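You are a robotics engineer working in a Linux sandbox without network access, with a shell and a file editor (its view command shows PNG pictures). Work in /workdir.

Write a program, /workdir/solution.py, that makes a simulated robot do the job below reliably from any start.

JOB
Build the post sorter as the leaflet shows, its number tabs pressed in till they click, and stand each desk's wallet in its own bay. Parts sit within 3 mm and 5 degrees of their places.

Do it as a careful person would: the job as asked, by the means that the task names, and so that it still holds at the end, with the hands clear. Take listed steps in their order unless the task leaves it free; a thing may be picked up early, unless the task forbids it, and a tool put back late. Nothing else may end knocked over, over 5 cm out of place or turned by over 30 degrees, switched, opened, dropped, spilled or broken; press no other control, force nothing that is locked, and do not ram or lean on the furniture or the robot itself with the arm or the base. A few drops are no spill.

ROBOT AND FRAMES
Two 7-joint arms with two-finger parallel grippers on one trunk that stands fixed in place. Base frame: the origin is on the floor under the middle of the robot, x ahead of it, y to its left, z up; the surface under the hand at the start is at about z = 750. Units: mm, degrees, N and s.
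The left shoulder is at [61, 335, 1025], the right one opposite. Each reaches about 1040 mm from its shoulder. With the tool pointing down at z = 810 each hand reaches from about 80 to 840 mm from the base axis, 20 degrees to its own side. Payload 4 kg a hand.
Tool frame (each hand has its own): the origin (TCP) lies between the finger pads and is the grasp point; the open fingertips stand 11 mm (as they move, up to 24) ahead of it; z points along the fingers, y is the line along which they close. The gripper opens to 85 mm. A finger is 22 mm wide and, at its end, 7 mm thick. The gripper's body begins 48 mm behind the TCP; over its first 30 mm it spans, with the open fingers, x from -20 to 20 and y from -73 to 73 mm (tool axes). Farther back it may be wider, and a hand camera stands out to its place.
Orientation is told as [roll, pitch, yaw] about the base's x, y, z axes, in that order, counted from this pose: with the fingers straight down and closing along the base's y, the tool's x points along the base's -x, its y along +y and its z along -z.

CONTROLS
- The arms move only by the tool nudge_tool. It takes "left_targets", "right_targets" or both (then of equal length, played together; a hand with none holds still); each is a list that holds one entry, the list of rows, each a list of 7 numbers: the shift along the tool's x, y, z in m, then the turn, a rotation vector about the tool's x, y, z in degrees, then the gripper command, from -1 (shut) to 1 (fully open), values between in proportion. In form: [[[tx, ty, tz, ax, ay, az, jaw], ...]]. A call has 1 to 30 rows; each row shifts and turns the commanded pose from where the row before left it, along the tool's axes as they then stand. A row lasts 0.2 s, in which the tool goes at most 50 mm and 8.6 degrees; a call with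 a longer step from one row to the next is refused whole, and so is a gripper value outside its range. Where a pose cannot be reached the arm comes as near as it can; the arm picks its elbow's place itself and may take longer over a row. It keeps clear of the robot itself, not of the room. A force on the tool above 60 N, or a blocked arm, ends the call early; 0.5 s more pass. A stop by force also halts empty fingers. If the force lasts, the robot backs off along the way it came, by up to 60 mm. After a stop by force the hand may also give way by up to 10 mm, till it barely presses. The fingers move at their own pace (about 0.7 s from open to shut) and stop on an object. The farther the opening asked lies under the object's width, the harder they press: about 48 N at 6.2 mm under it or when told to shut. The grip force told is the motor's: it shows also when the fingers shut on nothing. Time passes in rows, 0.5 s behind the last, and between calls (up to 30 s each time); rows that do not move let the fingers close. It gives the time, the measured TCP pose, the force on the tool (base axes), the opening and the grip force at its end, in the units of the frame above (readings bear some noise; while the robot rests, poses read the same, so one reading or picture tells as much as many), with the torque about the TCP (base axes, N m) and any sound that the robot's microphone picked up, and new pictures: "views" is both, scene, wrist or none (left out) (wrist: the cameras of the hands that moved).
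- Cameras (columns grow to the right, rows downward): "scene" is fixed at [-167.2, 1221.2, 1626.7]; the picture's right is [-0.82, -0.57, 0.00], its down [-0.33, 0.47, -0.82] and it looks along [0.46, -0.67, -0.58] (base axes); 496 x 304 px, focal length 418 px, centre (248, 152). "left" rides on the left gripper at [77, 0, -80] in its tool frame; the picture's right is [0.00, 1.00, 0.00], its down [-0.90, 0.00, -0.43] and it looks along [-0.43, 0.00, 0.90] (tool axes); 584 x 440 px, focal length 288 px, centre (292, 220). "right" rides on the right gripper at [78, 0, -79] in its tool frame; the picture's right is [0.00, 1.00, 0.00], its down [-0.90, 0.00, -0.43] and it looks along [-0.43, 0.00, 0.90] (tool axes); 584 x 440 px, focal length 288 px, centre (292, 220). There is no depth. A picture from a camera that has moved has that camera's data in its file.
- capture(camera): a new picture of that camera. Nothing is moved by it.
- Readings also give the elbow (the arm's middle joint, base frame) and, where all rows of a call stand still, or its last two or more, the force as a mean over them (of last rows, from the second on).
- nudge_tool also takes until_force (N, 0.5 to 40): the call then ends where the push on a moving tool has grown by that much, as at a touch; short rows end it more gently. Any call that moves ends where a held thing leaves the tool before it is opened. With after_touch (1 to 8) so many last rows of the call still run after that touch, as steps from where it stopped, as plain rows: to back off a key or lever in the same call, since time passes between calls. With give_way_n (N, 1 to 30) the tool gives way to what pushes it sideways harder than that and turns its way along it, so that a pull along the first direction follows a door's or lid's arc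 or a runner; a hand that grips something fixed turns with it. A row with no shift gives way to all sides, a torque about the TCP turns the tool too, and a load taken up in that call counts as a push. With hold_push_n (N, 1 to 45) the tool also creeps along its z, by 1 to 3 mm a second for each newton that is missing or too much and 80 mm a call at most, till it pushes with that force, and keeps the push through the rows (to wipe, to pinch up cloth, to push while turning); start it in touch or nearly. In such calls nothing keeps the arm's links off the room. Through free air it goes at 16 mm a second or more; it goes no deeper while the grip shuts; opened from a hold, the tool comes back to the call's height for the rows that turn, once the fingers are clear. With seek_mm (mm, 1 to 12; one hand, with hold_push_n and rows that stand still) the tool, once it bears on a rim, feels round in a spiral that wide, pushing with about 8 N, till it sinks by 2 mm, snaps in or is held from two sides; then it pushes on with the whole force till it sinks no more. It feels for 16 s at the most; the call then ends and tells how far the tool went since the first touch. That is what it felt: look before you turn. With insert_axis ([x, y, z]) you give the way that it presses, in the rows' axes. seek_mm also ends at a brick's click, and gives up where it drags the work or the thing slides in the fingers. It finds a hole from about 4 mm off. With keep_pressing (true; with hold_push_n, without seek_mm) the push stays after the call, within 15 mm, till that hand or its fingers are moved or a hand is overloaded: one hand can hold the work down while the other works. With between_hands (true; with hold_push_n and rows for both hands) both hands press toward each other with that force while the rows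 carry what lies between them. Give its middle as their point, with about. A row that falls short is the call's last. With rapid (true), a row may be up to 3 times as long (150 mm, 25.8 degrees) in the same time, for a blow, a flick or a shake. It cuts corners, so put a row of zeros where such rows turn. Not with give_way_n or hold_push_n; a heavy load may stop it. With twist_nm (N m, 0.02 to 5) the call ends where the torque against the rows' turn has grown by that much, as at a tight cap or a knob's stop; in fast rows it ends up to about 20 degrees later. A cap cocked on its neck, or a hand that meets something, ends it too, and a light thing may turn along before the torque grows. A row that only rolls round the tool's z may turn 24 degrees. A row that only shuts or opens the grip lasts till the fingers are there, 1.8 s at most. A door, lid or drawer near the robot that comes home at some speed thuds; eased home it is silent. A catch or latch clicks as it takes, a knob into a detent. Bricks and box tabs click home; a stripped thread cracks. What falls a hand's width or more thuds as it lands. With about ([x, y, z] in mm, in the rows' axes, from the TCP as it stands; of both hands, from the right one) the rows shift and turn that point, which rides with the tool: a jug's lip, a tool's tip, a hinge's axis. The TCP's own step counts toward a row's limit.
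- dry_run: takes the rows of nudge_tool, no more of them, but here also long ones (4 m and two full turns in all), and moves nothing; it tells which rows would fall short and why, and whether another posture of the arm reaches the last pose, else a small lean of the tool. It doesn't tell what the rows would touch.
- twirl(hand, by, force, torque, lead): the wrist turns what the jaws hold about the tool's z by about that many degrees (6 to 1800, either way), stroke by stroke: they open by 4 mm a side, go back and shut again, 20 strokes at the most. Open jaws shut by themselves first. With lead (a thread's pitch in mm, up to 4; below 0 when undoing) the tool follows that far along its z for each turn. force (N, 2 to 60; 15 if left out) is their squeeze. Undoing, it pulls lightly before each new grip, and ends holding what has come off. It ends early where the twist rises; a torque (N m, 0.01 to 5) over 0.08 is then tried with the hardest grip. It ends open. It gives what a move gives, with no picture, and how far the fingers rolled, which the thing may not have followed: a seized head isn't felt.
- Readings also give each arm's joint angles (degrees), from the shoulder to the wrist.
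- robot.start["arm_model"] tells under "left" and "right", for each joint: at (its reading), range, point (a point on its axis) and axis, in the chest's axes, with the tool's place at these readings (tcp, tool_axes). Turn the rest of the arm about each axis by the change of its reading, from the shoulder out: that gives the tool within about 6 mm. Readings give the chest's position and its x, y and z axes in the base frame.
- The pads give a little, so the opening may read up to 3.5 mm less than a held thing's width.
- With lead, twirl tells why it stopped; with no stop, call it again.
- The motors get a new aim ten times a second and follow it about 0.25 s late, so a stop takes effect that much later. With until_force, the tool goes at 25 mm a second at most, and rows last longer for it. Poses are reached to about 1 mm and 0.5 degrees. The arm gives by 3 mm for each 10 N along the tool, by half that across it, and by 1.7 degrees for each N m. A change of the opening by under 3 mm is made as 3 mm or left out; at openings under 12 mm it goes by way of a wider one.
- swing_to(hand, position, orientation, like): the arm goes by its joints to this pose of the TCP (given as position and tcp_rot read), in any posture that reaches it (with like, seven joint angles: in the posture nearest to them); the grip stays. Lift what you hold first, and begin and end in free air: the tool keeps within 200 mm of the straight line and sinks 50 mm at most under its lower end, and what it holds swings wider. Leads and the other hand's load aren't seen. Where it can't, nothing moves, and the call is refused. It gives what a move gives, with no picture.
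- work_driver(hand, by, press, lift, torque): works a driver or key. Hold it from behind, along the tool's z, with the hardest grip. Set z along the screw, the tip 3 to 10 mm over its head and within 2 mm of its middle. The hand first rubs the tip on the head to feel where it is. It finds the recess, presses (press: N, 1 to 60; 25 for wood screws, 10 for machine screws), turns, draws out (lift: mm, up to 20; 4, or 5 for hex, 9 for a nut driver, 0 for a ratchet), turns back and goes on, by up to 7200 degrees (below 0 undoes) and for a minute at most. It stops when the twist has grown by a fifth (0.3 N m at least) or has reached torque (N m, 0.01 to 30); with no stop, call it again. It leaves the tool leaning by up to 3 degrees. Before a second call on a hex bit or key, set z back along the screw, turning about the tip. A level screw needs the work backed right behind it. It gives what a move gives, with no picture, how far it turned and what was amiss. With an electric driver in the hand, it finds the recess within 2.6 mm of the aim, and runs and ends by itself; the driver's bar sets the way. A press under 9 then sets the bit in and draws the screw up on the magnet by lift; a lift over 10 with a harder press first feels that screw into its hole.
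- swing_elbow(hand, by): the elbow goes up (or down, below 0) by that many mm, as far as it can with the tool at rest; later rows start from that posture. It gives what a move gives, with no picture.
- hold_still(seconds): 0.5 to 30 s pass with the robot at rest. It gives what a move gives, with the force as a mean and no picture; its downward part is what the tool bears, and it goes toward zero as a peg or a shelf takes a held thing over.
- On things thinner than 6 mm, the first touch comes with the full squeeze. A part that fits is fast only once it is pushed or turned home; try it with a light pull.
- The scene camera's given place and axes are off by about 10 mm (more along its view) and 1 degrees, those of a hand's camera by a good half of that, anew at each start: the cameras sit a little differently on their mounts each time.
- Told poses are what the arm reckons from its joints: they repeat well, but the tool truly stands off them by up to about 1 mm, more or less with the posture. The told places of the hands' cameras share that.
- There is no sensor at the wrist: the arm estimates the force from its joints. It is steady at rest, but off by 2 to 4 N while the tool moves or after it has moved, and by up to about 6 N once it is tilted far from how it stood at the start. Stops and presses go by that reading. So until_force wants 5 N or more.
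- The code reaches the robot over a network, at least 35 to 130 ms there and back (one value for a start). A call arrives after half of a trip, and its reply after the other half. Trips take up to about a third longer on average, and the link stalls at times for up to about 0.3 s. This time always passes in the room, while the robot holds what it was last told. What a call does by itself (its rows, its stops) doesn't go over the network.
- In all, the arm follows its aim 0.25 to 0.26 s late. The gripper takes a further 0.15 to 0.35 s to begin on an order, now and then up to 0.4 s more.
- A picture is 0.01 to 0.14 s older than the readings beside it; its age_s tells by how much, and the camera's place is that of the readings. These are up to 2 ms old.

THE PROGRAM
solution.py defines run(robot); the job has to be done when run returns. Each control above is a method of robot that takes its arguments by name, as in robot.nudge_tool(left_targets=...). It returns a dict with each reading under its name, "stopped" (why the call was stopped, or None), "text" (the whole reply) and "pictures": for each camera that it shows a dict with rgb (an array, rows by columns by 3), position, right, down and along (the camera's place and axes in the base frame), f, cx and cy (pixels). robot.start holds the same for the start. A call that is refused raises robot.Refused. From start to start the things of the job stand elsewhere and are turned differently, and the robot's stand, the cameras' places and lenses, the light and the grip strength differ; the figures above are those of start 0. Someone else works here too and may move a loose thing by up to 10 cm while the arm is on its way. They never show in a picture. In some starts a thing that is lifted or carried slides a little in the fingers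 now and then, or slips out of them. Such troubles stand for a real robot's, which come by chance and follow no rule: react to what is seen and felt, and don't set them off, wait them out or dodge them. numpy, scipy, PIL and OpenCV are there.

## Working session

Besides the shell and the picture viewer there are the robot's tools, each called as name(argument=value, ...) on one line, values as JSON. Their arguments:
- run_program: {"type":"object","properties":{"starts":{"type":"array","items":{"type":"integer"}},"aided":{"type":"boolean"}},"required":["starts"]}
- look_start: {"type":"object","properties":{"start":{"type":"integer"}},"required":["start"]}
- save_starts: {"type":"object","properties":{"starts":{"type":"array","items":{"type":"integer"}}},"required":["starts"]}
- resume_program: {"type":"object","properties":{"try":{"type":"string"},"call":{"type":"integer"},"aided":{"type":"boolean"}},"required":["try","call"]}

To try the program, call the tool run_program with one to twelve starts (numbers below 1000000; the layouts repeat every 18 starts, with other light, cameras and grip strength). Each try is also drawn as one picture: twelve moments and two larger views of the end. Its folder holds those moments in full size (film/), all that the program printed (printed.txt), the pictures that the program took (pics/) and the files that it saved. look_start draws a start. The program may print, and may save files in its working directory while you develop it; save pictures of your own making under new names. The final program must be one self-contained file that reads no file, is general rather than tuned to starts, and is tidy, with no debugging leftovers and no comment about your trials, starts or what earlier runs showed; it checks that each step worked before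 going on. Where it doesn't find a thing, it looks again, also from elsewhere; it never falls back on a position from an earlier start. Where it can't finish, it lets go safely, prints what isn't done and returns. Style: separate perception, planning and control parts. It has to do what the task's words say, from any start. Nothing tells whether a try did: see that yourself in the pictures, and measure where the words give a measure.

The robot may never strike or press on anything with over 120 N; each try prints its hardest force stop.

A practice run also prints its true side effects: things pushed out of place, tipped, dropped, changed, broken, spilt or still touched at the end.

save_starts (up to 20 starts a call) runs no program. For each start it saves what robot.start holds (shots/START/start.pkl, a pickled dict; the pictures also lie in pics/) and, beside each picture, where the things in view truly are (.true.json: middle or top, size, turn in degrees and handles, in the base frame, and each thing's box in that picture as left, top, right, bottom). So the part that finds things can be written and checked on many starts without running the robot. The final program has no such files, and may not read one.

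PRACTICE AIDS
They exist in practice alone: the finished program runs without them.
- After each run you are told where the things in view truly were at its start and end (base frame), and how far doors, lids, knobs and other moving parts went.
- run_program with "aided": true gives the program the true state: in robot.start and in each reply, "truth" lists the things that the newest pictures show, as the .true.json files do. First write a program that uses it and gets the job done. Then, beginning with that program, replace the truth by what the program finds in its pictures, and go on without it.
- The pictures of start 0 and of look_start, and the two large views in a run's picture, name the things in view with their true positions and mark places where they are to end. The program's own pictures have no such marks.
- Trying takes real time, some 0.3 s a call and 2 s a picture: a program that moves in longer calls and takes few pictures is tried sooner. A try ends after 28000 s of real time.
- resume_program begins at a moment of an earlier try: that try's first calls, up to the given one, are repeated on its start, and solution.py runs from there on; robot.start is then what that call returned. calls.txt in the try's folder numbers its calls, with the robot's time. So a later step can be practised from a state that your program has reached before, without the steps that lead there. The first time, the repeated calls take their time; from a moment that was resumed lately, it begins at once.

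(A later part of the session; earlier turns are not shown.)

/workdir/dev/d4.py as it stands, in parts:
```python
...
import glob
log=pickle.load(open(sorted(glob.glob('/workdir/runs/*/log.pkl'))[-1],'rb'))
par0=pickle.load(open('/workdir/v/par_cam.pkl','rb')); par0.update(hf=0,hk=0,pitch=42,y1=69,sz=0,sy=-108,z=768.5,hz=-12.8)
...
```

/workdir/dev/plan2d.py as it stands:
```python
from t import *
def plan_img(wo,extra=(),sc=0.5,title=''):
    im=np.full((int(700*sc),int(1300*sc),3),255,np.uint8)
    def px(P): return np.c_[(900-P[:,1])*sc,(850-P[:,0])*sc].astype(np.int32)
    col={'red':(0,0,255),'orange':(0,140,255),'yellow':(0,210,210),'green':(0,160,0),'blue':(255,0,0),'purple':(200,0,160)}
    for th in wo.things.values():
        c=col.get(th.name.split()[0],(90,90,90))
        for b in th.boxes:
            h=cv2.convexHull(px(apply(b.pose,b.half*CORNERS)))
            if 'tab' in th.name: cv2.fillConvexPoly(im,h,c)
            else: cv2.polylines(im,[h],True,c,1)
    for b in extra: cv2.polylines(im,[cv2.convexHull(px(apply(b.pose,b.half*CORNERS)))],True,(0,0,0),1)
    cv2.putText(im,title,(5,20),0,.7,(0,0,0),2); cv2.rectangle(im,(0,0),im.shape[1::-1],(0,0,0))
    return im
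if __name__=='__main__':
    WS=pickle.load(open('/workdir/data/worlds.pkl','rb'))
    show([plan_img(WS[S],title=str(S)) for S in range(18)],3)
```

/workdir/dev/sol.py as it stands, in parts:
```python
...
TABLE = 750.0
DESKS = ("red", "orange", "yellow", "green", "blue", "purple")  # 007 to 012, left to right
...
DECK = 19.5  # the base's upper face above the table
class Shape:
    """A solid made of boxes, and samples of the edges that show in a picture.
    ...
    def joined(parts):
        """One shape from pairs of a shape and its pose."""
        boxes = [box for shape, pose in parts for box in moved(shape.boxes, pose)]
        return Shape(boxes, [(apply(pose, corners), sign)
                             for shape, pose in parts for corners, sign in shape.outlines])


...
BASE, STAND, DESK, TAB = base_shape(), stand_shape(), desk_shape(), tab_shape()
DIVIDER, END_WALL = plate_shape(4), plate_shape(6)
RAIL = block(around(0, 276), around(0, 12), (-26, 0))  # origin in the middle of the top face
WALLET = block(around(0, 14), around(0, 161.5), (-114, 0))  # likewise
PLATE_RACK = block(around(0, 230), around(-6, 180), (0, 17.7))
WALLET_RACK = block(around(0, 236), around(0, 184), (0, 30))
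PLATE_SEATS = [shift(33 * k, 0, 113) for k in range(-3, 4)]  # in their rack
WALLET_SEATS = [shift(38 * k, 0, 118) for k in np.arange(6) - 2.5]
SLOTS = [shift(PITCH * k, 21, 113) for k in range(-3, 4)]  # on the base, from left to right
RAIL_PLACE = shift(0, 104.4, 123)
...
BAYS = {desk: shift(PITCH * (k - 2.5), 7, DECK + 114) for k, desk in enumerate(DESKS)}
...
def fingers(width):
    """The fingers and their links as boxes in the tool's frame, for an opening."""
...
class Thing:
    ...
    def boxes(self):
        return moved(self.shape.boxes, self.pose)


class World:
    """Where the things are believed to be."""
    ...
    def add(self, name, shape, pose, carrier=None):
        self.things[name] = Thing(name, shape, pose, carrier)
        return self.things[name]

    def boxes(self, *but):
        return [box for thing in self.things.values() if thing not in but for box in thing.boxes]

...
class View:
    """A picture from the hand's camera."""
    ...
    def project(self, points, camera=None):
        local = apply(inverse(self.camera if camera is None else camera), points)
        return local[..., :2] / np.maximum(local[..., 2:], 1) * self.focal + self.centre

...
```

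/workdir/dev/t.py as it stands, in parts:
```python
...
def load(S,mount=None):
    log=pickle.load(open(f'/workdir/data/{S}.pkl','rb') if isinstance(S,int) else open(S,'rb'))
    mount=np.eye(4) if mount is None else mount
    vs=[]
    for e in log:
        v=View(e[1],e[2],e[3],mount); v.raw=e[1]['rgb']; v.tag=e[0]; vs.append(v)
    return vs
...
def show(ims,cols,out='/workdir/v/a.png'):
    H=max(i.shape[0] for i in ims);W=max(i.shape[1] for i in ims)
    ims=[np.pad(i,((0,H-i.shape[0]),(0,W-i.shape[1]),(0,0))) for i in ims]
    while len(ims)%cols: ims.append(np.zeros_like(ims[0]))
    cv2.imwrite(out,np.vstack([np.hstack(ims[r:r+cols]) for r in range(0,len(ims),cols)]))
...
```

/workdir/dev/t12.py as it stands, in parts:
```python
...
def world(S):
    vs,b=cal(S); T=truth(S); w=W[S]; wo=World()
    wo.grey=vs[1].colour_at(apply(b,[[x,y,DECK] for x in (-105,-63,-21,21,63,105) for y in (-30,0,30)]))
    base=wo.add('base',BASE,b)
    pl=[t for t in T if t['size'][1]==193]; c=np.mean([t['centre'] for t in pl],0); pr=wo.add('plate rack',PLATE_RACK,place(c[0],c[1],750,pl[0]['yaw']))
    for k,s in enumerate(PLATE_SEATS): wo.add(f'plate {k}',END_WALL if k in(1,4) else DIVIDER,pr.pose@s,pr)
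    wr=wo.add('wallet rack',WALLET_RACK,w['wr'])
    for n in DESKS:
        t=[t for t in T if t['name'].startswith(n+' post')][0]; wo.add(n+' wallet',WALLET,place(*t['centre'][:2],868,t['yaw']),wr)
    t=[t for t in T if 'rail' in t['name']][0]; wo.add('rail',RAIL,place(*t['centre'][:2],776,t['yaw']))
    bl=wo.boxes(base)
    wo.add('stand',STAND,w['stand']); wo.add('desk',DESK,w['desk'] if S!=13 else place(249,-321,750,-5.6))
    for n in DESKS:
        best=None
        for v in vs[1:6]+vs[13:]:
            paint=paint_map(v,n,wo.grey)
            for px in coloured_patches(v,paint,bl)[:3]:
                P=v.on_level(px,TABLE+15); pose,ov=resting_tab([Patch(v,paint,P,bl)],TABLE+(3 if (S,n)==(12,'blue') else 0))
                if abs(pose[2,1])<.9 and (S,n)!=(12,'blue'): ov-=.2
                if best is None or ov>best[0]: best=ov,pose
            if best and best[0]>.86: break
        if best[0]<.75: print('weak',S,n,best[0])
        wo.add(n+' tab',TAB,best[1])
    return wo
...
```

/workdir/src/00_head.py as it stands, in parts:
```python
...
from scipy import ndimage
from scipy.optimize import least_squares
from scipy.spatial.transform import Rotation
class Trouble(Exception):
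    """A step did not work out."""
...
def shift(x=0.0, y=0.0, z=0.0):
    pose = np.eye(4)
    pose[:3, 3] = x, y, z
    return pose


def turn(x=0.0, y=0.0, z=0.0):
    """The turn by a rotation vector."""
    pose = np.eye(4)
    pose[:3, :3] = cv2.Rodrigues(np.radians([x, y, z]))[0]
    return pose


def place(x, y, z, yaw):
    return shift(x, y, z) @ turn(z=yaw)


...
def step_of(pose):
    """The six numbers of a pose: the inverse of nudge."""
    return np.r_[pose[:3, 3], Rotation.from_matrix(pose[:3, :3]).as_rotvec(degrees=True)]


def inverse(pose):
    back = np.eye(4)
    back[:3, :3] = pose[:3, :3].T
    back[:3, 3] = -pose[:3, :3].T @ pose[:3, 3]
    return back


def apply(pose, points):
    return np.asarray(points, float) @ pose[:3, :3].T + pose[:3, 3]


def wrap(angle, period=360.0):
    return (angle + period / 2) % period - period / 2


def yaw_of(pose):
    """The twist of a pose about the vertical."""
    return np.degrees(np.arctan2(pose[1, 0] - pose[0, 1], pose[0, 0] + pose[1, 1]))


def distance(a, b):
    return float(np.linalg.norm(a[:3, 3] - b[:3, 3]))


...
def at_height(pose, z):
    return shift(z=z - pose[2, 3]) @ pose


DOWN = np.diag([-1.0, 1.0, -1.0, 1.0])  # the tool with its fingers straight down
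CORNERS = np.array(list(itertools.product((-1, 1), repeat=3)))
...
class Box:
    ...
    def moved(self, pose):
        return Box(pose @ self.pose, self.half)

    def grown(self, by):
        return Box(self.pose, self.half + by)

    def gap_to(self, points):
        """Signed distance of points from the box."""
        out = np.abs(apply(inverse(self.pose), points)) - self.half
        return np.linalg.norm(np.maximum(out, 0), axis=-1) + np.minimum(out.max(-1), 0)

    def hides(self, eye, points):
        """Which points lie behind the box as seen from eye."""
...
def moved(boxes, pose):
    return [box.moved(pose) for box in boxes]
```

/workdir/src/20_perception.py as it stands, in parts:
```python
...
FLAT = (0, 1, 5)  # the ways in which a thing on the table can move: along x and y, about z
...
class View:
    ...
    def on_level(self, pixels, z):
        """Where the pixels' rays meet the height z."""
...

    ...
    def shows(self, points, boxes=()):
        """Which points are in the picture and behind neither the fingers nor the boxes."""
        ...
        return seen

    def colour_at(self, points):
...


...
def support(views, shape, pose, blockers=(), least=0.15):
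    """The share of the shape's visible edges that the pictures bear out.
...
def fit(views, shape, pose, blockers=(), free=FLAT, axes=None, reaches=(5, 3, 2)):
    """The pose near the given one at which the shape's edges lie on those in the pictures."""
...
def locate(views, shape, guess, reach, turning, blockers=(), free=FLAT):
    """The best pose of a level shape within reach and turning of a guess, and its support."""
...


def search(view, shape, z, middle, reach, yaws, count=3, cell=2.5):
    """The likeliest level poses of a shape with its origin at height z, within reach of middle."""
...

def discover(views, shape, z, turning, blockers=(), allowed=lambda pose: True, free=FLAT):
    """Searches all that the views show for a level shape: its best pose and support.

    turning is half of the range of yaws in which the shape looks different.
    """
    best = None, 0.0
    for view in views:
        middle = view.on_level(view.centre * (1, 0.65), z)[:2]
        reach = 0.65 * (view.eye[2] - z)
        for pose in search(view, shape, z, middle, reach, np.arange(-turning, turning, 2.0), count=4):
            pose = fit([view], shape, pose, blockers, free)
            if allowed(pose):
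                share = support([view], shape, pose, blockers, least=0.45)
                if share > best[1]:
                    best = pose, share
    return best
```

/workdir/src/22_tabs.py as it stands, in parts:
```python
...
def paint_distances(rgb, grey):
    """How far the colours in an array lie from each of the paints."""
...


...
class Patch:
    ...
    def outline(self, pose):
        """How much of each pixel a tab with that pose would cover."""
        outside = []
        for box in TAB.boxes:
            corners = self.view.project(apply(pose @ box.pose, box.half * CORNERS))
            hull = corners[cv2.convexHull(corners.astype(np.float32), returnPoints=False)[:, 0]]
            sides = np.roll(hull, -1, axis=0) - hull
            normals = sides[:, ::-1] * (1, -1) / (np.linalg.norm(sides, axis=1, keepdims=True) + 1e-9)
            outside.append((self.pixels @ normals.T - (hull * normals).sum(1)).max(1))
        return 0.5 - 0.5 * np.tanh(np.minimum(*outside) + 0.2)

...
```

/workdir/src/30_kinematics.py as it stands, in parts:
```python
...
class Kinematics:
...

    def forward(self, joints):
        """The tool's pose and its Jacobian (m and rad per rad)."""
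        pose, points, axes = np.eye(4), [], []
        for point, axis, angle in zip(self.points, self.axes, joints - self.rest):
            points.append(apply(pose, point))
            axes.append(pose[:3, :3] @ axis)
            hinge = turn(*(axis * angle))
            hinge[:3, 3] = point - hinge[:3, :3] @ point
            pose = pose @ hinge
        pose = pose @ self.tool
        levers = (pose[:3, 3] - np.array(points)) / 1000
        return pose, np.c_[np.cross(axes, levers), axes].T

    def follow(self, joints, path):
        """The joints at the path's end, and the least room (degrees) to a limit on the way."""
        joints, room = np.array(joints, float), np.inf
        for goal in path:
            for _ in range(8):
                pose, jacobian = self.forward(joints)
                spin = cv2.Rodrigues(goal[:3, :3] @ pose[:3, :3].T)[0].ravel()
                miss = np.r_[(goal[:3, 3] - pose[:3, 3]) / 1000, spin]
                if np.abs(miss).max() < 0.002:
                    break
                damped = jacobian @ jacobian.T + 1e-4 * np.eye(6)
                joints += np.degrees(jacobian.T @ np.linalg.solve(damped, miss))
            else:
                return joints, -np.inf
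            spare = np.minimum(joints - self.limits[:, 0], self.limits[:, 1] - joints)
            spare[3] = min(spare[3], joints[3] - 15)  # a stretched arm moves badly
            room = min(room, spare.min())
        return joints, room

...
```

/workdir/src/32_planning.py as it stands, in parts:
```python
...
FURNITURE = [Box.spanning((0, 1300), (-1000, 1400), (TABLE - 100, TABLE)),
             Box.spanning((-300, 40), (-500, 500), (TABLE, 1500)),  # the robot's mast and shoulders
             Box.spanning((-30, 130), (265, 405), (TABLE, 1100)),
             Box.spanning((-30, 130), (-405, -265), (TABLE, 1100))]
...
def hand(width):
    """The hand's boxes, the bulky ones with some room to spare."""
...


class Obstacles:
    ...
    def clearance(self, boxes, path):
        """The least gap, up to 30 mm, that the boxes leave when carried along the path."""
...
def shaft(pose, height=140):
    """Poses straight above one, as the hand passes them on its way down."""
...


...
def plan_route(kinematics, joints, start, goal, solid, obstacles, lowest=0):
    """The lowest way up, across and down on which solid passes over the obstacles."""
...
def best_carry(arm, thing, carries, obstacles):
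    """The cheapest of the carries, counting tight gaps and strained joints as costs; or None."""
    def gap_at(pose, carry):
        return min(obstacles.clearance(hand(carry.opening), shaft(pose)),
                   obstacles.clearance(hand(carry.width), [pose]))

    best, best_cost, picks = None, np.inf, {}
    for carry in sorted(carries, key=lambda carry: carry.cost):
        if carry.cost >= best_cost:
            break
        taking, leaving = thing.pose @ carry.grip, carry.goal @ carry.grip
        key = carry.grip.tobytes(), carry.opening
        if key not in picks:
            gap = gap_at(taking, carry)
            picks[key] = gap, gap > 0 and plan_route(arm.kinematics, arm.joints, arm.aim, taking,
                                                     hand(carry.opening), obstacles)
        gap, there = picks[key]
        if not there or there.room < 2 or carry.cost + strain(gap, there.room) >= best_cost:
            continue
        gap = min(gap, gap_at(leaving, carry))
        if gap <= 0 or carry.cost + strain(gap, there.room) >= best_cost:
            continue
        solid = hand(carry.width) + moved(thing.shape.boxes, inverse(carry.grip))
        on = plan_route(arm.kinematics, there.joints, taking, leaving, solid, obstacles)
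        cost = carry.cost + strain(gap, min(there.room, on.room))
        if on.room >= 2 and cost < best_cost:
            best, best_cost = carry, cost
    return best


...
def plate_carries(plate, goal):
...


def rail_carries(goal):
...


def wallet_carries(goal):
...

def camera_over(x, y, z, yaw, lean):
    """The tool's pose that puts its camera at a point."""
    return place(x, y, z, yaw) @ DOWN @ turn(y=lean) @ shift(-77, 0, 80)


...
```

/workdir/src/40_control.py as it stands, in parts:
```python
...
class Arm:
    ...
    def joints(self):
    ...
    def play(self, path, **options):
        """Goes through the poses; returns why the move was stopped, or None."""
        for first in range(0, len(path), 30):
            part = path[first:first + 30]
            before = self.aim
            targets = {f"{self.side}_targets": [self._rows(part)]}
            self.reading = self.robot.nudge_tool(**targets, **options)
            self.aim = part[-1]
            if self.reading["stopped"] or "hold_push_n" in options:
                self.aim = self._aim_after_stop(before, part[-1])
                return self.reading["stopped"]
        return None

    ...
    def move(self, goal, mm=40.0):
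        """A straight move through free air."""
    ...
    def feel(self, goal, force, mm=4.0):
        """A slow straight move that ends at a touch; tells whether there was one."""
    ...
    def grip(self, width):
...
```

```bash
cd /workdir && python3 - <<'E'
import re
p='src/30_kinematics.py'; s=open(p).read()
s=s.replace("""            spare[3] = min(spare[3], joints[3] - 15)  # a stretched arm moves badly
""","""            spare[3] = min(2 * spare[3], joints[3] - 15)  # a stretched arm moves badly
            spare[6] *= 2
""")
open(p,'w').write(s)

p='src/32_planning.py'; s=open(p).read()
s=s[:s.index('def camera_over(')]+'''def viewing_pose(eye, target, yaw):
    """The tool's pose with its camera at eye, so that target shows clear of the fingers."""
    lean = np.eye(4)
    lean[:3, :3] = Rotation.align_vectors([np.subtract(target, eye)], [(0, 0, -1)])[0].as_matrix()
    return shift(*eye) @ lean @ turn(z=yaw) @ DOWN @ turn(y=12) @ shift(-77, 0, 80)


def plan_view(arm, target, heights, blockers, obstacles, solid, turned=0):
    """A route to a pose from which the camera looks down on target, from the first height that will do.

    turned says how far round from the present yaw the hand had best be.
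    """
    present = yaw_of(arm.aim @ DOWN)
    inward = (arm.kinematics.shoulder - target) * (1, 1, 0)
    inward /= np.linalg.norm(inward)
    rim = np.array(target) + 20 * CORNERS * (1, 1, 0)
    for hidden, height, back in itertools.product((0, 0.6, 1), heights, (0, 0.2, -0.2, 0.45, 0.8)):
        eye = target + height * (back * inward + (0, 0, 1))
        if np.any([box.hides(eye, rim) for box in blockers + FURNITURE], axis=0).mean() > hidden:
            continue
        for step in (0, 45, -45, 90, -90, 135, -135, 180):
            pose = viewing_pose(eye, target, present + turned + step)
            if arm.kinematics.within_reach(pose) and obstacles.clearance(solid, shaft(pose)) > 12:
                route = plan_route(arm.kinematics, arm.joints, arm.aim, pose, solid, obstacles)
                if route.room > 8:
                    return route
    raise Trouble(f"there is no way to look at {np.round(target)}")
'''
s=s.replace("""        if key not in picks:
""","""        if not (arm.kinematics.within_reach(taking) and arm.kinematics.within_reach(leaving)):
            continue
        if key not in picks:
""")
open(p,'w').write(s)

p='src/30_kinematics.py'; s=open(p).read()
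s=s.replace('''
    def forward(self''','''        self.shoulder = self.points[1]
        self.wrist = apply(inverse(self.tool), self.points[5])

    def within_reach(self, pose):
        return 245 < np.linalg.norm(apply(pose, self.wrist) - self.shoulder) < 725

    def forward(self''',1)
open(p,'w').write(s)

p='src/20_perception.py'; s=open(p).read()
s=s[:s.index('def discover(')]+'''def discover(views, shape, z, turning, blockers=(), allowed=lambda pose: True, free=FLAT):
    """Searches all that the views show for a level shape: its likely poses, the likeliest first.

    turning is half of the range of yaws in which the shape looks different.
    """
    found = []
    for view in views:
        middle = view.on_level(view.centre * (1, 0.65), z)[:2]
        reach = 0.65 * (view.eye[2] - z)
        for pose in search(view, shape, z, middle, reach, np.arange(-turning, turning, 2.0), count=4):
            pose = fit([view], shape, pose, blockers, free)
            if allowed(pose):
                found.append((support([view], shape, pose, blockers, least=0.45), pose))
    poses = []
    for _, pose in sorted(found, key=lambda pair: -pair[0]):
        if all(distance(pose, other) > 25 for other in poses):
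            poses.append(pose)
    return poses
'''
open(p,'w').write(s)

p='src/22_tabs.py'; s=open(p).read()
print(s.count('TAB.boxes'))
E
cat >> src/40_control.py <<'E'


class Hand(Arm):
    """An arm that finds its way among the things, and carries them."""

    def __init__(self, robot, side, world):
        super().__init__(robot, side)
        self.world = world
        self.load = None  # the thing in the fingers
        self.hold = None  # the tool in its frame

    @property
    def solid(self):
        held = moved(self.load.shape.boxes, inverse(self.hold)) if self.load else []
        return hand(self.width) + held

    def go(self, goal, lowest=0):
        """Goes up, over the things and down to goal."""
        obstacles = Obstacles(self.world.boxes(self.load))
        route = plan_route(self.kinematics, self.joints, self.aim, goal, self.solid, obstacles, lowest)
        if route.room < 0:
            raise Trouble(f"the {self.side} arm finds no way to {np.round(goal[:3, 3])}")
        self.follow(route.legs)

    def look(self):
        view = super().look()
        if self.load:
            self.load.pose = view.tool @ inverse(self.hold)
        return view

    def look_at(self, target, heights, subject=(), turned=0):
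        """A view from above of a point that belongs to the things named as subject."""
        blockers = self.world.boxes(self.load, *subject)
        obstacles = Obstacles(self.world.boxes(self.load))
        self.follow(plan_view(self, np.array(target), heights, blockers, obstacles, self.solid, turned).legs)
        return self.look()

    def take(self, thing, carry):
        """From just above the thing: goes down round it and shuts the fingers."""
        goal = thing.pose @ carry.grip
        self.move(at_height(goal, self.aim[2, 3]))
        if self.feel(goal, 9):
            self.move(shift(z=40) @ self.aim)
            raise Trouble(f"the fingers met something on their way to the {thing.name}")
        self.load, self.hold = thing, inverse(thing.pose) @ self.pose
        self.grip(carry.width - 8)
        if not -4.5 < self.width - carry.width < 2:
            self.release(carry.opening)
            raise Trouble(f"the fingers did not shut on the {thing.name}")
        thing.carrier = None

    def release(self, opening):
        """Lets go of the load and rises clear of it."""
        self.load.pose = self.pose @ inverse(self.hold)
        self.load = None
        self.grip(opening)
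        self.move(shift(z=50) @ self.aim, mm=20)
E
cat > src/50_job.py <<'E'
# ======================================================================================
# The job
# ======================================================================================

PARKING = {"left": place(290, 600, 1130, -120) @ DOWN, "right": place(280, -480, 1130, 90) @ DOWN}
SURVEY = [(390, 640), (560, 640), (550, 320), (610, 10), (400, -110), (390, 230)]


def position(thing):
    return thing.pose[:3, 3]


class Job:
    def __init__(self, robot):
        self.world = World()
        self.left, self.right = (Hand(robot, side, self.world) for side in ("left", "right"))
        self.views = []

    def survey(self):
        left, world = self.left, self.world
        self.right.go(PARKING["right"], 1050)
        for x, y in SURVEY:
            left.go(viewing_pose((x, y, 1250), (x + 25, y, TABLE), 180), 1050)
            self.views.append(left.look())
        base = world.add("base", BASE, discover(self.views, BASE, TABLE, 180, free=(0, 1, 2, 5))[0])
        self.calibrate(left, self.views)
        plates = Shape.joined([(PLATE_RACK, np.eye(4)), *((DIVIDER, seat) for seat in PLATE_SEATS)])
        pose, view = self.find("plate rack", plates, TABLE, 180)
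        rack = world.add("plate rack", PLATE_RACK, pose)
        blues = [paint_distances(view.colour_at(apply(pose @ seat, [(0, y, 0) for y in range(-30, 70, 10)])), world.grey)["navy"]
                 for seat in PLATE_SEATS]
        print(np.round(blues, 2))
        for rank, k in enumerate(np.argsort(blues)):
            world.add(f"end wall {rank + 1}" if rank < 2 else f"divider {rank - 1}", END_WALL if rank < 2 else DIVIDER, pose @ PLATE_SEATS[k], rack)
        wallets = Shape.joined([(WALLET_RACK, np.eye(4)), *((WALLET, seat) for seat in WALLET_SEATS)])
        pose, view = self.find("wallet rack", wallets, TABLE, 90)
        rack = world.add("wallet rack", WALLET_RACK, pose)
        colours = [paint_distances(view.colour_at(apply(pose @ seat, [(0, y, 0) for y in range(-70, 71, 10)])), world.grey)
                   for seat in WALLET_SEATS]
        table = np.array([[colour[desk] for colour in colours] for desk in DESKS])
        print(table.round(2))
        for desk, k in zip(DESKS, linear_sum_assignment(table)[1]):
            world.add(f"{desk} wallet", WALLET, pose @ WALLET_SEATS[k], rack)
        world.add("stand", STAND, self.find("stand", STAND, TABLE, 90)[0])
        world.add("desk", DESK, self.find("desk", DESK, TABLE, 20, lambda pose: pose[0, 3] < 450 and pose[1, 3] < 0)[0])
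        world.add("rail", RAIL, self.find("rail", RAIL, TABLE + 26, 90)[0])

    def calibrate(self, arm, views):
        base = self.world["base"]
        views = [view for view in views if view.shows(apply(base.pose, BASE.points)).mean() > 0.4]
        for x, y, height in ((-50, -40, 300), (50, -40, 270), (50, 40, 300), (-50, 40, 270), (0, 0, 240)):
            views.append(arm.look_at(apply(base.pose, (x, y, DECK)), [height], [base], turned=-90))
        good = calibrate(views, base)
        print("calibrated", len(good), len(views), step_of(arm.mount).round(2))
        deck = apply(base.pose, [(x, y, DECK) for x in (-105, -63, -21, 21, 63, 105) for y in (-30, 0, 30)])
        self.world.grey = np.median([view.colour_at(deck) for view in good], axis=0)

    def find(self, name, shape, z, turning, allowed=lambda pose: True):
        blockers = self.world.boxes()
        middles = np.array([box.pose[:3, 3] for box in shape.boxes])

        def free(pose):
            return allowed(pose) and min(box.gap_to(apply(pose, middles)).min() for box in blockers) > 0

        for guess in discover(self.views, shape, z, turning, blockers, free)[:3]:
            view = self.left.look_at(guess[:3, 3], [370, 430])
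            pose, share = max((locate([view], shape, guess @ turn(z=flip), 45, 8, blockers) for flip in ((0, 180) if turning == 180 else (0,))),
                              key=lambda pair: pair[1])
            print(name, step_of(guess).round(1), step_of(pose).round(1), round(share, 2))
            if share > 0.7:
                return pose, view
        raise Trouble(f"the {name} was not found")

    def refit(self, view, thing, free=FLAT):
        blockers = self.world.boxes(thing)
        pose = fit([view], thing.shape, thing.pose, blockers, free)
        share = support([view], thing.shape, pose, blockers)
        print("  refit", thing.name, step_of(inverse(thing.pose) @ pose).round(1), round(share, 2))
        return pose, share

    def pick(self, thing, carries):
        arm, world = self.left, self.world
        carry = best_carry(arm, thing, carries, Obstacles(world.boxes(thing)))
        if carry is None:
            raise Trouble(f"there is no way to carry the {thing.name}")
        arm.grip(carry.opening)
        arm.go(shift(z=55) @ thing.pose @ carry.grip)
        view = arm.look()
        thing.pose, share = self.refit(view, thing)
        arm.take(thing, carry)
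        print("  took", thing.name, arm.width, step_of(inverse(carry.grip) @ arm.hold).round(1), arm.joints)
        return carry

    def hover(self, carry, height):
        """Brings the load over its place on the base; returns that place as it is now seen."""
        arm, base = self.left, self.world["base"]
        seat = inverse(base.pose) @ carry.goal
        arm.go(shift(z=height) @ carry.goal @ arm.hold)
        view = arm.look()
        self.refit(view, arm.load, (0, 1, 2))
        pose, share = self.refit(view, base)
        self.world.move(base, pose)
        return base.pose @ seat

    def seat(self, goal, offsets, force):
        arm = self.left
        for offset in offsets:
            tool = goal @ shift(*offset) @ arm.hold
            arm.move(at_height(tool, arm.aim[2, 3]))
            touched = arm.feel(shift(z=-5) @ tool, force)
            left = arm.pose[2, 3] - tool[2, 3]
            print("  seat", offset, touched, step_of(inverse(goal) @ arm.pose @ inverse(arm.hold)).round(1), arm.force, arm.reading.get("sound"), arm.joints)
            if left < 2:
                return
            arm.move(shift(z=4) @ at_height(arm.aim, arm.pose[2, 3]))
        raise Trouble("does not go in")

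    def fit_plate(self, name, slot):
        plate, base = self.world[name], self.world["base"]
        carry = self.pick(plate, plate_carries(plate, base.pose @ SLOTS[slot]))
        goal = self.hover(carry, 30)
        self.seat(goal, [(0, 0), (1.5, 0), (-1.5, 0), (0, 2), (0, -2)], 14)
        self.left.release(carry.opening)
        plate.pose, plate.carrier = goal, base
        self.refit(self.left.look(), plate)

    def fit_rail(self):
        rail, base = self.world["rail"], self.world["base"]
        carry = self.pick(rail, rail_carries(base.pose @ RAIL_PLACE))
        goal = self.hover(carry, 30)
        self.seat(goal, [(0, 0), (1.5, 0), (-1.5, 0), (0, 1.5), (0, -1.5)], 14)
        self.left.release(carry.opening)
        rail.pose, rail.carrier = goal, base
        self.refit(self.left.look(), rail)

    def file_wallet(self, desk):
        wallet, base = self.world[f"{desk} wallet"], self.world["base"]
        carry = self.pick(wallet, wallet_carries(base.pose @ BAYS[desk]))
        goal = self.hover(carry, 60)
        self.seat(goal, [(0, 0)], 7)
        self.left.release(carry.opening)
        wallet.pose, wallet.carrier = goal, base
        self.refit(self.left.look(), wallet)
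E
sed -i 's/from scipy.optimize import least_squares/from scipy.optimize import least_squares, linear_sum_assignment/' src/00_head.py
cat > dev/wrap.py <<'E'
import pickle, copy, time, traceback
np.set_printoptions(suppress=True, linewidth=220, precision=2)
class Counting:
    n = 0
    def __init__(s, robot): s.robot = robot; s.start = robot.start
    def __getattr__(s, name):
        f = getattr(s.robot, name)
        if name == 'Refused' or not callable(f): return f
        def g(*a, **k):
            Counting.n += 1; r = f(*a, **k)
            CALLS.append((Counting.n, name, {x: y for x, y in k.items() if 'targets' not in x}, {x: y for x, y in r.items() if x not in ('pictures', 'truth')}))
            return r
        return g
LOG = []; CALLS = []
_look = Hand.look
def _logged(self):
    v = _look(self)
    LOG.append(dict(n=Counting.n, side=self.side, tool=v.tool, width=self.width, mount=self.mount, joints=self.joints, load=self.load and self.load.name, grey=getattr(v, 'grey', None),
                    things={k: (t.pose.copy(), next((n for n, s in globals().items() if s is t.shape), None)) for k, t in self.world.things.items()}))
    print(f'    [look {Counting.n}]')
    return v
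Hand.look = _logged
def state(job):
    return dict(things=[(t.name, next(n for n, s in globals().items() if s is t.shape), t.pose.copy(), t.carrier and t.carrier.name) for t in job.world.things.values()],
        world={k: v for k, v in job.world.__dict__.items() if k != 'things'},
        arms={a.side: {k: copy.deepcopy(v) for k, v in a.__dict__.items() if k in ('aim', 'jaw', 'mount', 'grey', 'parked')} for a in (job.left, job.right)})
def checkpoint(job, tag):
    pickle.dump((Counting.n, state(job)), open(f'ck_{tag}.pkl', 'wb')); print(f'== checkpoint {tag} call {Counting.n} t={CALLS[-1][3].get("time")}')
def restored(robot, path, S):
    st = pickle.load(open(f'/workdir/shots/{S}/start.pkl', 'rb')); robot.start = {**st, **robot.start}
    Counting.n, d = pickle.load(open(path, 'rb')); job = Job(robot)
    for name, sh, pose, _ in d['things']: job.world.add(name, globals()[sh], pose)
    for name, _, _, c in d['things']: job.world[name].carrier = c and job.world[c]
    job.world.__dict__.update(d['world'])
    for a in (job.left, job.right): a.__dict__.update(d['arms'][a.side])
    return job
def run(robot):
    t0 = time.time()
    try: main(Counting(robot))
    except Exception: print(traceback.format_exc()[-900:])
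    pickle.dump((LOG, CALLS), open('log.pkl', 'wb')); print('real', round(time.time() - t0), 'calls', Counting.n)
E
cat > dev/m1.py <<'E'
def main(robot):
    job = Job(robot); job.survey(); checkpoint(job, 'survey')
    for name, slot in [('end wall 1', 0), ('end wall 2', 6)] + [(f'divider {k}', k) for k in range(1, 6)]:
        job.fit_plate(name, slot)
    checkpoint(job, 'plates')
    job.fit_rail(); checkpoint(job, 'rail')
    for d in DESKS: job.file_wallet(d)
E
./build.sh dev/wrap.py dev/m1.py
```

```text
1
```

run_program(starts=[0])

```text
start 0: the program ran to its end; ended at 152 s after 82 calls; force stops 0; side effects: sorter wall0 is still touched; picture: runs/013_start0/film.png
truly, at the start (base frame, mm): sorter base middle [463.0, 272.0, 766.0], turned -96.0 degrees; bay divider middle [543.0, 659.0, 809.0], turned -109.0 degrees; end wall middle [532.0, 628.0, 809.0], turned -109.0 degrees; bay divider middle [521.0, 597.0, 809.0], turned -109.0 degrees; bay divider middle [510.0, 566.0, 809.0], turned -109.0 degrees; end wall middle [500.0, 534.0, 809.0], turned -109.0 degrees; bay divider middle [489.0, 503.0, 809.0], turned -109.0 degrees; bay divider middle [478.0, 472.0, 809.0], turned -109.0 degrees; comb rail middle [305.0, 543.0, 763.0], turned -91.0 degrees; red post wallet middle [518.0, -39.0, 811.0], turned -93.0 degrees; orange post wallet middle [514.0, -115.0, 811.0], turned -93.0 degrees; yellow post wallet middle [525.0, 75.0, 811.0], turned -93.0 degrees; green post wallet middle [516.0, -77.0, 811.0], turned -93.0 degrees; blue post wallet middle [522.0, 37.0, 811.0], turned -93.0 degrees; purple post wallet middle [520.0, -1.0, 811.0], turned -93.0 degrees; red number tab middle [435.0, -204.0, 757.0], turned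 -156.0 degrees
truly, at the end (base frame, mm): sorter base middle [463.0, 272.0, 766.0], turned -96.0 degrees; bay divider middle [543.0, 659.0, 809.0], turned -109.0 degrees; end wall middle [495.0, 392.0, 828.0], turned -97.0 degrees; bay divider middle [521.0, 597.0, 809.0], turned -109.0 degrees; bay divider middle [510.0, 566.0, 809.0], turned -109.0 degrees; end wall middle [500.0, 534.0, 809.0], turned -109.0 degrees; bay divider middle [489.0, 503.0, 809.0], turned -109.0 degrees; bay divider middle [478.0, 472.0, 809.0], turned -109.0 degrees; comb rail middle [305.0, 543.0, 763.0], turned -91.0 degrees; red post wallet middle [518.0, -39.0, 811.0], turned -93.0 degrees; orange post wallet middle [514.0, -115.0, 811.0], turned -93.0 degrees; yellow post wallet middle [525.0, 75.0, 811.0], turned -93.0 degrees; green post wallet middle [516.0, -77.0, 811.0], turned -93.0 degrees; blue post wallet middle [522.0, 37.0, 811.0], turned -93.0 degrees; purple post wallet middle [520.0, -1.0, 811.0], turned -93.0 degrees; red number tab middle [435.0, -204.0, 757.0], turned -156.0 degrees
    [look 7]
    [look 10]
    [look 13]
    [look 16]
    [look 19]
    [look 22]
    [look 25]
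    [look 28]
    [look 31]
    [look 34]
    [look 38]
calibrated 11 11 [ -1.32  -0.16 -13.06   0.42  -0.59  -0.15]
    [look 41]
plate rack [ 509.6  564.9  750.    -0.    -0.  -109.1] [ 509.2  565.4  750.    -0.    -0.  -109. ] 0.82
[0.48 0.06 0.48 0.49 0.07 0.49 0.49]
    [look 44]
wallet rack [518.8 -20.1 750.    0.    0.   86.9] [518.4 -20.2 750.    0.    0.   86.7] 0.92
[[0.25 0.96 0.03 0.81 1.2  0.48]
 [0.03 0.96 0.27 1.01 1.33 0.28]
 [0.26 0.82 0.49 1.09 1.33 0.02]
 [0.91 0.02 0.93 0.82 0.71 0.78]
 [1.31 0.71 1.18 0.5  0.01 1.32]
 [0.97 0.82 0.77 0.02 0.51 1.07]]
    [look 47]
stand [329.5 -26.4 750.    0.    0.   85.9] [329.6 -27.  750.    0.    0.   85.9] 0.99
    [look 50]
desk [ 213.1 -252.7  750.     0.     0.    -4. ] [ 213.2 -253.5  750.     0.     0.    -4.1] 1.0
    [look 54]
rail [304.  543.1 776.   -0.   -0.  -90.9] [304.4 532.1 776.   -0.   -0.  -90.9] 0.93
== checkpoint survey call 54 t=None
    [look 59]
  refit end wall 1 [0.1 0.5 0.  0.  0.  0. ] 1.0
  took end wall 1 6.0 [ 2.8  1.   0.1  0.  -0.1  0.4] [-20.7  44.8  20.9  78.3 -16.7  60.   63.7]
    [look 67]
  refit end wall 1 [ 1.9 -0.1  0.   0.   0.   0. ] 0.75
  refit base [ 0.2 -0.2  0.   0.   0.   0. ] 0.99
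  seat (0, 0) True [ 0.8  0.7 15.9  0.   0.2 -0.3] [-0.3  0.7  1.6] None [  6.7  30.8  21.5 102.6 -14.1  49.2  28.1]
  seat (1.5, 0) True [ 1.9  1.5 16.   0.2  0.2 -0.4] [ 1.7  0.4 -0.9] None [  6.7  30.8  21.3 102.7 -14.1  49.1  27.8]
  seat (-1.5, 0) True [-1.1  0.7 14.2  0.3  0.2 -0.2] [-1.3  0.3  1.2] None [  6.2  30.9  21.1 102.9 -14.1  48.5  28. ]
  seat (0, 2) True [ 0.9  3.3 16.  -0.  -0.1 -0.2] [-0.4 -1.1  0. ] None [  6.1  31.1  20.8 102.  -14.   49.6  27.8]
  seat (0, -2) True [ 1.1 -0.2 15.9 -0.  -0.1 -0.2] [-1.8 -1.2  1.2] None [  6.   30.7  20.7 102.7 -13.8  49.2  27.7]
Traceback (most recent call last):
  File "solution.py", line 1309, in run
    try: main(Counting(robot))
         ~~~~^^^^^^^^^^^^^^^^^
  File "solution.py", line 1317, in main
    job.fit_plate(name, slot)
    ~~~~~~~~~~~~~^^^^^^^^^^^^
  File "solution.py", line 1247, in fit_plate
    self.seat(goal, [(0, 0), (1.5, 0), (-1.5, 0), (0, 2), (0, -2)], 14)
    ~~~~~~~~~^^^^^^^^^^^^^^^^^^^^^^^^^^^^^^^^^^^^^^^^^^^^^^^^^^^^^^^^^^
  File "solution.py", line 1241, in seat
    raise Trouble("does not go in")
<run_path>.Trouble: does not go in

real 206 calls 82
```

```bash
cd /workdir/dev && cat > r.py <<'E'
from t import *
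import os
def rundir(tag): return sorted(glob.glob(f'/workdir/runs/{tag}*'))[-1]
def runlog(tag):
    d=rundir(tag); LOG,CALLS=pickle.load(open(d+'/log.pkl','rb')); return d,LOG,CALLS
def view_of(d,e,off=0):
    f=f'{d}/pics/{e["n"]+off:03d}_{e["side"]}'
    pic=json.load(open(f+'.json')); pic['rgb']=cv2.imread(f+'.png')[...,::-1]
    v=View(pic,e['tool'],e['width'],e['mount']); v.raw=pic['rgb']; v.grey=e.get('grey'); v.things={k:(getattr(sol,s) if s else None,p) for k,(p,s) in e['things'].items()}; v.n=e['n']; v.load=e['load']
    return v
def views(tag):
    d,LOG,_=runlog(tag); return {e['n']:view_of(d,e) for e in LOG}
def overlay(v,names=None,sc=2,crop=None):
    items=[(s,p) for k,(s,p) in v.things.items() if s is not None and len(s.points) and (names is None or any(n in k for n in names))]
    im=None; raw=v.raw
    im=cv2.resize(v.raw,None,fx=sc,fy=sc,interpolation=cv2.INTER_CUBIC)[...,::-1].copy()
    allb=[b.grown(-.3) for k,(s,p) in v.things.items() if s is not None for b in moved(s.boxes,p)]
    for shape,pose in items:
        P=apply(pose,shape.points); seen=v.shows(P,allb)
        for u in v.project(P[seen]): cv2.circle(im,tuple((((u+.5)*sc-.5)*16).astype(int)),10,(255,0,255),-1,cv2.LINE_AA,4)
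    for k,(s,p) in v.things.items():
        if 'tab' in k and (names is None or any(n in k for n in names)):
            for b in moved(s.boxes,p):
                h=cv2.convexHull((((v.project(apply(b.pose,b.half*CORNERS))+.5)*sc-.5)*16).astype(np.int32)); cv2.polylines(im,[h],True,(255,255,0),1,cv2.LINE_AA,4)
    if crop: im=im[int(crop[1]*sc):int(crop[3]*sc),int(crop[0]*sc):int(crop[2]*sc)]
    cv2.putText(im,str(v.n),(4,18),0,.6,(0,255,0),2)
    return im
if __name__=='__main__':
    tag,cols,sc,names=sys.argv[1],int(sys.argv[2]),float(sys.argv[3]),sys.argv[4]
    d,LOG,_=runlog(tag); L={e['n']:e for e in LOG}; ims=[]
    for a in sys.argv[5:]:
        n,*c=a.split(':'); ims.append(overlay(view_of(d,L[int(n)]),None if names=='*' else names.split(','),sc,tuple(map(int,c[0].split(','))) if c else None))
    show(ims,cols)
E
python3 - <<'E'
from r import *
d,LOG,C=runlog('013')
print(C[0][3].keys())
for n,name,k,r in C[54:82]:
    print(n,name,k,r.get('left_position'),r.get('left_tcp_rot'),r.get('left_wrist_force'),r.get('left_width'),r.get('stopped'))
print(C[68][3]['text'])
for n,name,k,r in C[:58]:
    if name=='capture': print(n,r.get('left_joint angles'), C[n-2][3]['left_joint angles'],C[n-2][3]['left_position'])
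E
cat ../runs/013_start0/calls.txt | tr '\n' ';' | sed 's/nudge_tool/n/g;s/capture/c/g'
```

```text
dict_keys(['stopped', 'text', 'time', 'left_position', 'left_tcp_rot', 'left_wrist_force', 'left_moment', 'left_width', 'left_finger_force', 'left_joint angles', 'left_elbow', 'right_position', 'right_tcp_rot', 'right_wrist_force', 'right_moment', 'right_width', 'right_finger_force', 'right_joint angles', 'right_elbow', "right joints allow a turn about the tool's z of", 'chest position', 'chest axes'])
55 nudge_tool {} [347.3, 584.7, 1051.9] [0.2, 12.2, 45.1] [-0.4, -0.8, 1.5] 22.1 None
56 nudge_tool {} [511.0, 621.8, 925.8] [-0.2, 1.5, -169.8] [-0.1, -1.5, 0.3] 22.1 None
57 nudge_tool {} [533.4, 626.7, 908.1] [0.0, -0.2, 160.5] [-0.8, -1.8, -0.1] 22.1 None
58 nudge_tool {} [533.3, 626.7, 908.1] [0.0, -0.1, 160.6] [-0.8, -1.9, -0.1] 22.1 None
59 capture {'camera': 'left'} None None None None None
60 nudge_tool {} [533.9, 625.9, 908.3] [0.0, -0.1, 160.6] [-0.7, -0.9, -0.5] 22.1 None
61 nudge_tool {'until_force': 9} [533.5, 625.7, 853.1] [0.0, -0.1, 160.6] [-0.8, -0.3, 0.4] 22.1 None
62 nudge_tool {} [534.1, 626.3, 853.0] [0.0, -0.1, 160.7] [-0.5, -1.0, -2.7] 6.0 None
63 nudge_tool {} [533.2, 626.1, 991.1] [0.0, -0.1, 160.6] [-0.9, -0.8, -1.3] 6.0 None
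64 nudge_tool {} [499.3, 391.4, 990.0] [0.1, -0.4, 173.2] [1.3, 1.4, -1.8] 6.0 None
65 nudge_tool {} [499.6, 392.2, 883.4] [0.2, -0.3, 173.3] [-1.7, -1.7, 1.5] 6.0 None
66 nudge_tool {} [499.8, 392.0, 883.6] [0.2, -0.3, 173.2] [-1.4, -1.6, 1.6] 6.0 None
67 capture {'camera': 'left'} None None None None None
68 nudge_tool {} [499.6, 392.0, 883.3] [0.2, -0.4, 173.2] [-1.5, -1.6, 1.5] 6.0 None
69 nudge_tool {'until_force': 14} [499.4, 392.0, 869.0] [-0.2, -0.1, 173.3] [-0.3, 0.7, 1.6] 6.0 stopped in row 8 (left hand): the force on the tool changed by as much as was asked; the commanded pose now lies on the row's line, as far along as the tool got
70 nudge_tool {} [499.6, 391.9, 872.6] [-0.2, -0.1, 173.2] [-2.4, -2.0, -0.9] 6.0 None
71 nudge_tool {} [499.3, 390.4, 872.4] [-0.2, -0.1, 173.2] [-1.1, -0.6, -0.3] 6.0 None
72 nudge_tool {'until_force': 14} [500.1, 390.8, 869.1] [-0.2, 0.1, 173.2] [1.7, 0.4, -0.9] 6.0 stopped in row 6 (left hand): the force on the tool changed by as much as was asked; the commanded pose now lies on the row's line, as far along as the tool got
73 nudge_tool {} [499.5, 390.7, 872.8] [-0.2, -0.1, 173.2] [-0.6, -0.7, -2.3] 6.0 None
74 nudge_tool {} [499.9, 393.5, 872.4] [-0.1, -0.1, 173.3] [-1.3, 0.4, -0.9] 6.0 None
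75 nudge_tool {'until_force': 14} [499.6, 393.9, 867.3] [-0.2, 0.2, 173.4] [-1.3, 0.3, 1.2] 6.0 stopped in row 6 (left hand): the force on the tool changed by as much as was asked; the commanded pose now lies on the row's line, as far along as the tool got
76 nudge_tool {} [499.7, 393.7, 870.6] [0.1, -0.2, 173.4] [-0.5, -0.9, -0.8] 6.0 None
77 nudge_tool {} [502.0, 392.0, 870.6] [0.1, -0.2, 173.4] [-0.8, -2.2, -0.7] 6.0 None
78 nudge_tool {'until_force': 14} [501.9, 391.6, 869.1] [0.1, -0.1, 173.4] [-0.4, -1.1, 0.0] 6.0 stopped in row 5 (left hand): the force on the tool changed by as much as was asked; the commanded pose now lies on the row's line, as far along as the tool got
79 nudge_tool {} [501.7, 391.8, 873.0] [0.1, -0.2, 173.4] [-1.1, -2.4, -2.1] 6.0 None
80 nudge_tool {} [497.5, 391.5, 872.6] [0.1, -0.2, 173.4] [0.0, -2.9, -0.7] 6.0 None
81 nudge_tool {'until_force': 14} [498.4, 391.8, 869.0] [0.1, -0.1, 173.4] [-1.8, -1.2, 1.2] 6.0 stopped in row 5 (left hand): the force on the tool changed by as much as was asked; the commanded pose now lies on the row's line, as far along as the tool got
82 nudge_tool {} [497.7, 391.7, 872.8] [0.1, -0.2, 173.5] [-0.9, -0.2, -1.9] 6.0 None
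time: 138.3
left_position: [499.4, 392.0, 869.0]
left_tcp_rot: [-0.2, -0.1, 173.3]
left_wrist_force: [-0.3, 0.7, 1.6]
left_moment: [0.04, 0.13, -0.02]
left_width: 6.0
left_finger_force: 47.0
left_joint angles: [6.7, 30.8, 21.5, 102.6, -14.1, 49.2, 28.1]
left_elbow: [276.9, 309.9, 1385.2]
right_position: [279.4, -480.0, 1128.0]
right_tcp_rot: [-0.2, -0.1, 89.9]
right_wrist_force: [0.4, 0.4, -0.1]
right_moment: [0.11, 0.11, -0.03]
right_width: 85.2
right_finger_force: 0.0
right_joint angles: [-5.1, -8.2, 24.8, 98.3, 3.3, 89.1, -60.4]
right_elbow: [2.0, -331.0, 1442.0]
left joints allow a turn about the tool's z of: [220.0, -250.0]
chest position: [0.1, 0.1, 1024.8]
chest axes: [[1.0, 0.0, 0.0], [0.0, 1.0, 0.0], [0.0, 0.0, 1.0]]
stopped in row 8 (left hand): the force on the tool changed by as much as was asked; the commanded pose now lies on the row's line, as far along as the tool got
7 None [-32.7, 7.3, 29.7, 81.8, -16.7, 85.0, 62.5] [336.1, 640.1, 1152.7]
10 None [-26.4, 24.3, 25.2, 59.2, -21.2, 88.5, 47.5] [506.2, 640.1, 1152.9]
13 None [11.0, 5.6, 10.9, 82.8, -1.1, 76.9, -0.1] [495.7, 319.7, 1153.2]
16 None [39.5, 31.3, 4.9, 46.1, 5.9, 90.6, -34.8] [556.0, 9.6, 1153.4]
19 None [65.8, 24.6, 2.2, 57.0, 12.3, 91.8, -62.7] [346.4, -110.2, 1153.8]
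22 None [49.5, -14.0, 16.1, 100.0, 12.0, 81.2, -33.9] [335.8, 230.3, 1153.5]
25 None [107.6, -42.0, 92.5, 108.4, 32.6, 69.5, 65.0] [420.4, 377.3, 960.9]
28 None [151.1, -60.6, 91.6, 90.7, 50.0, 94.2, 119.0] [468.8, 218.8, 930.6]
31 None [159.4, -62.4, 94.4, 69.2, 53.3, 103.7, 129.5] [548.0, 210.7, 960.5]
34 None [154.9, -66.1, 89.6, 79.0, 64.3, 106.7, 169.9] [541.8, 268.9, 930.7]
38 None [146.7, -13.2, 130.3, 130.1, 25.4, 31.8, -35.0] [396.7, 264.9, 901.2]
41 None [102.8, -19.6, 128.0, 96.0, 10.9, 61.2, 24.2] [451.2, 565.1, 1026.8]
44 None [105.3, 26.4, 81.3, 104.3, -28.1, 51.3, -16.8] [416.0, 13.2, 1019.4]
47 None [124.2, 30.2, 86.8, 99.1, -23.9, 70.5, -34.7] [269.9, -26.3, 1027.2]
50 None [100.5, 29.7, 47.6, 80.0, -29.3, 70.4, 38.3] [210.7, -193.6, 1027.1]
54 None [4.3, 44.6, 94.2, 84.2, -36.6, 106.3, -138.9] [347.3, 584.7, 1051.9]
1 1.3 s n;2 7.8 s n;3 9.6 s n;4 10.3 s n;5 16.3 s n;6 17.0 s n;7 17.1 s c;8 19.8 s n;9 21.3 s n;10 21.4 s c;11 24.1 s n;12 24.9 s n;13 24.9 s c;14 27.5 s n;15 28.2 s n;16 28.3 s c;17 30.6 s n;18 31.4 s n;19 31.4 s c;20 34.2 s n;21 35.0 s n;22 35.0 s c;23 43.4 s n;24 44.1 s n;25 44.2 s c;26 47.6 s n;27 48.3 s n;28 48.4 s c;29 49.7 s n;30 50.5 s n;31 50.5 s c;32 52.8 s n;33 53.5 s n;34 53.5 s c;35 60.2 s n;36 61.0 s n;37 61.7 s n;38 61.8 s c;39 78.0 s n;40 78.7 s n;41 78.8 s c;42 87.9 s n;43 88.6 s n;44 88.6 s c;45 93.0 s n;46 93.8 s n;47 93.8 s c;48 99.1 s n;49 99.8 s n;50 99.9 s c;51 109.0 s n;52 111.9 s n;53 112.7 s n;54 112.7 s c;55 114.3 s n;56 120.8 s n;57 122.4 s n;58 123.1 s n;59 123.2 s c;60 124.0 s n;61 127.7 s n;62 129.1 s n;63 130.8 s n;64 133.0 s n;65 134.2 s n;66 135.0 s n;67 135.2 s c;68 136.1 s n;69 138.3 s n;70 139.1 s n;71 139.8 s n;72 141.5 s n;73 142.2 s n;74 143.0 s n;75 144.7 s n;76 145.4 s n;77 146.2 s n;78 147.7 s n;79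 148.5 s n;80 149.2 s n;81 150.8 s n;82 151.6 s n;
```

```bash
cd /workdir/dev && python3 r.py 013 2 1.6 '*' 59 67 54 41
```

```text
Traceback (most recent call last):
  File "/workdir/dev/r.py", line 32, in <module>
    n,*c=a.split(':'); ims.append(overlay(view_of(d,L[int(n)]),None if names=='*' else names.split(','),sc,tuple(map(int,c[0].split(','))) if c else None))
                                          ~~~~~~~^^^^^^^^^^^^^
  File "/workdir/dev/r.py", line 8, in view_of
    pic=json.load(open(f+'.json')); pic['rgb']=cv2.imread(f+'.png')[...,::-1]
                  ~~~~^^^^^^^^^^^
FileNotFoundError: [Errno 2] No such file or directory: '/workdir/runs/013_start0/pics/067_left.json'
```

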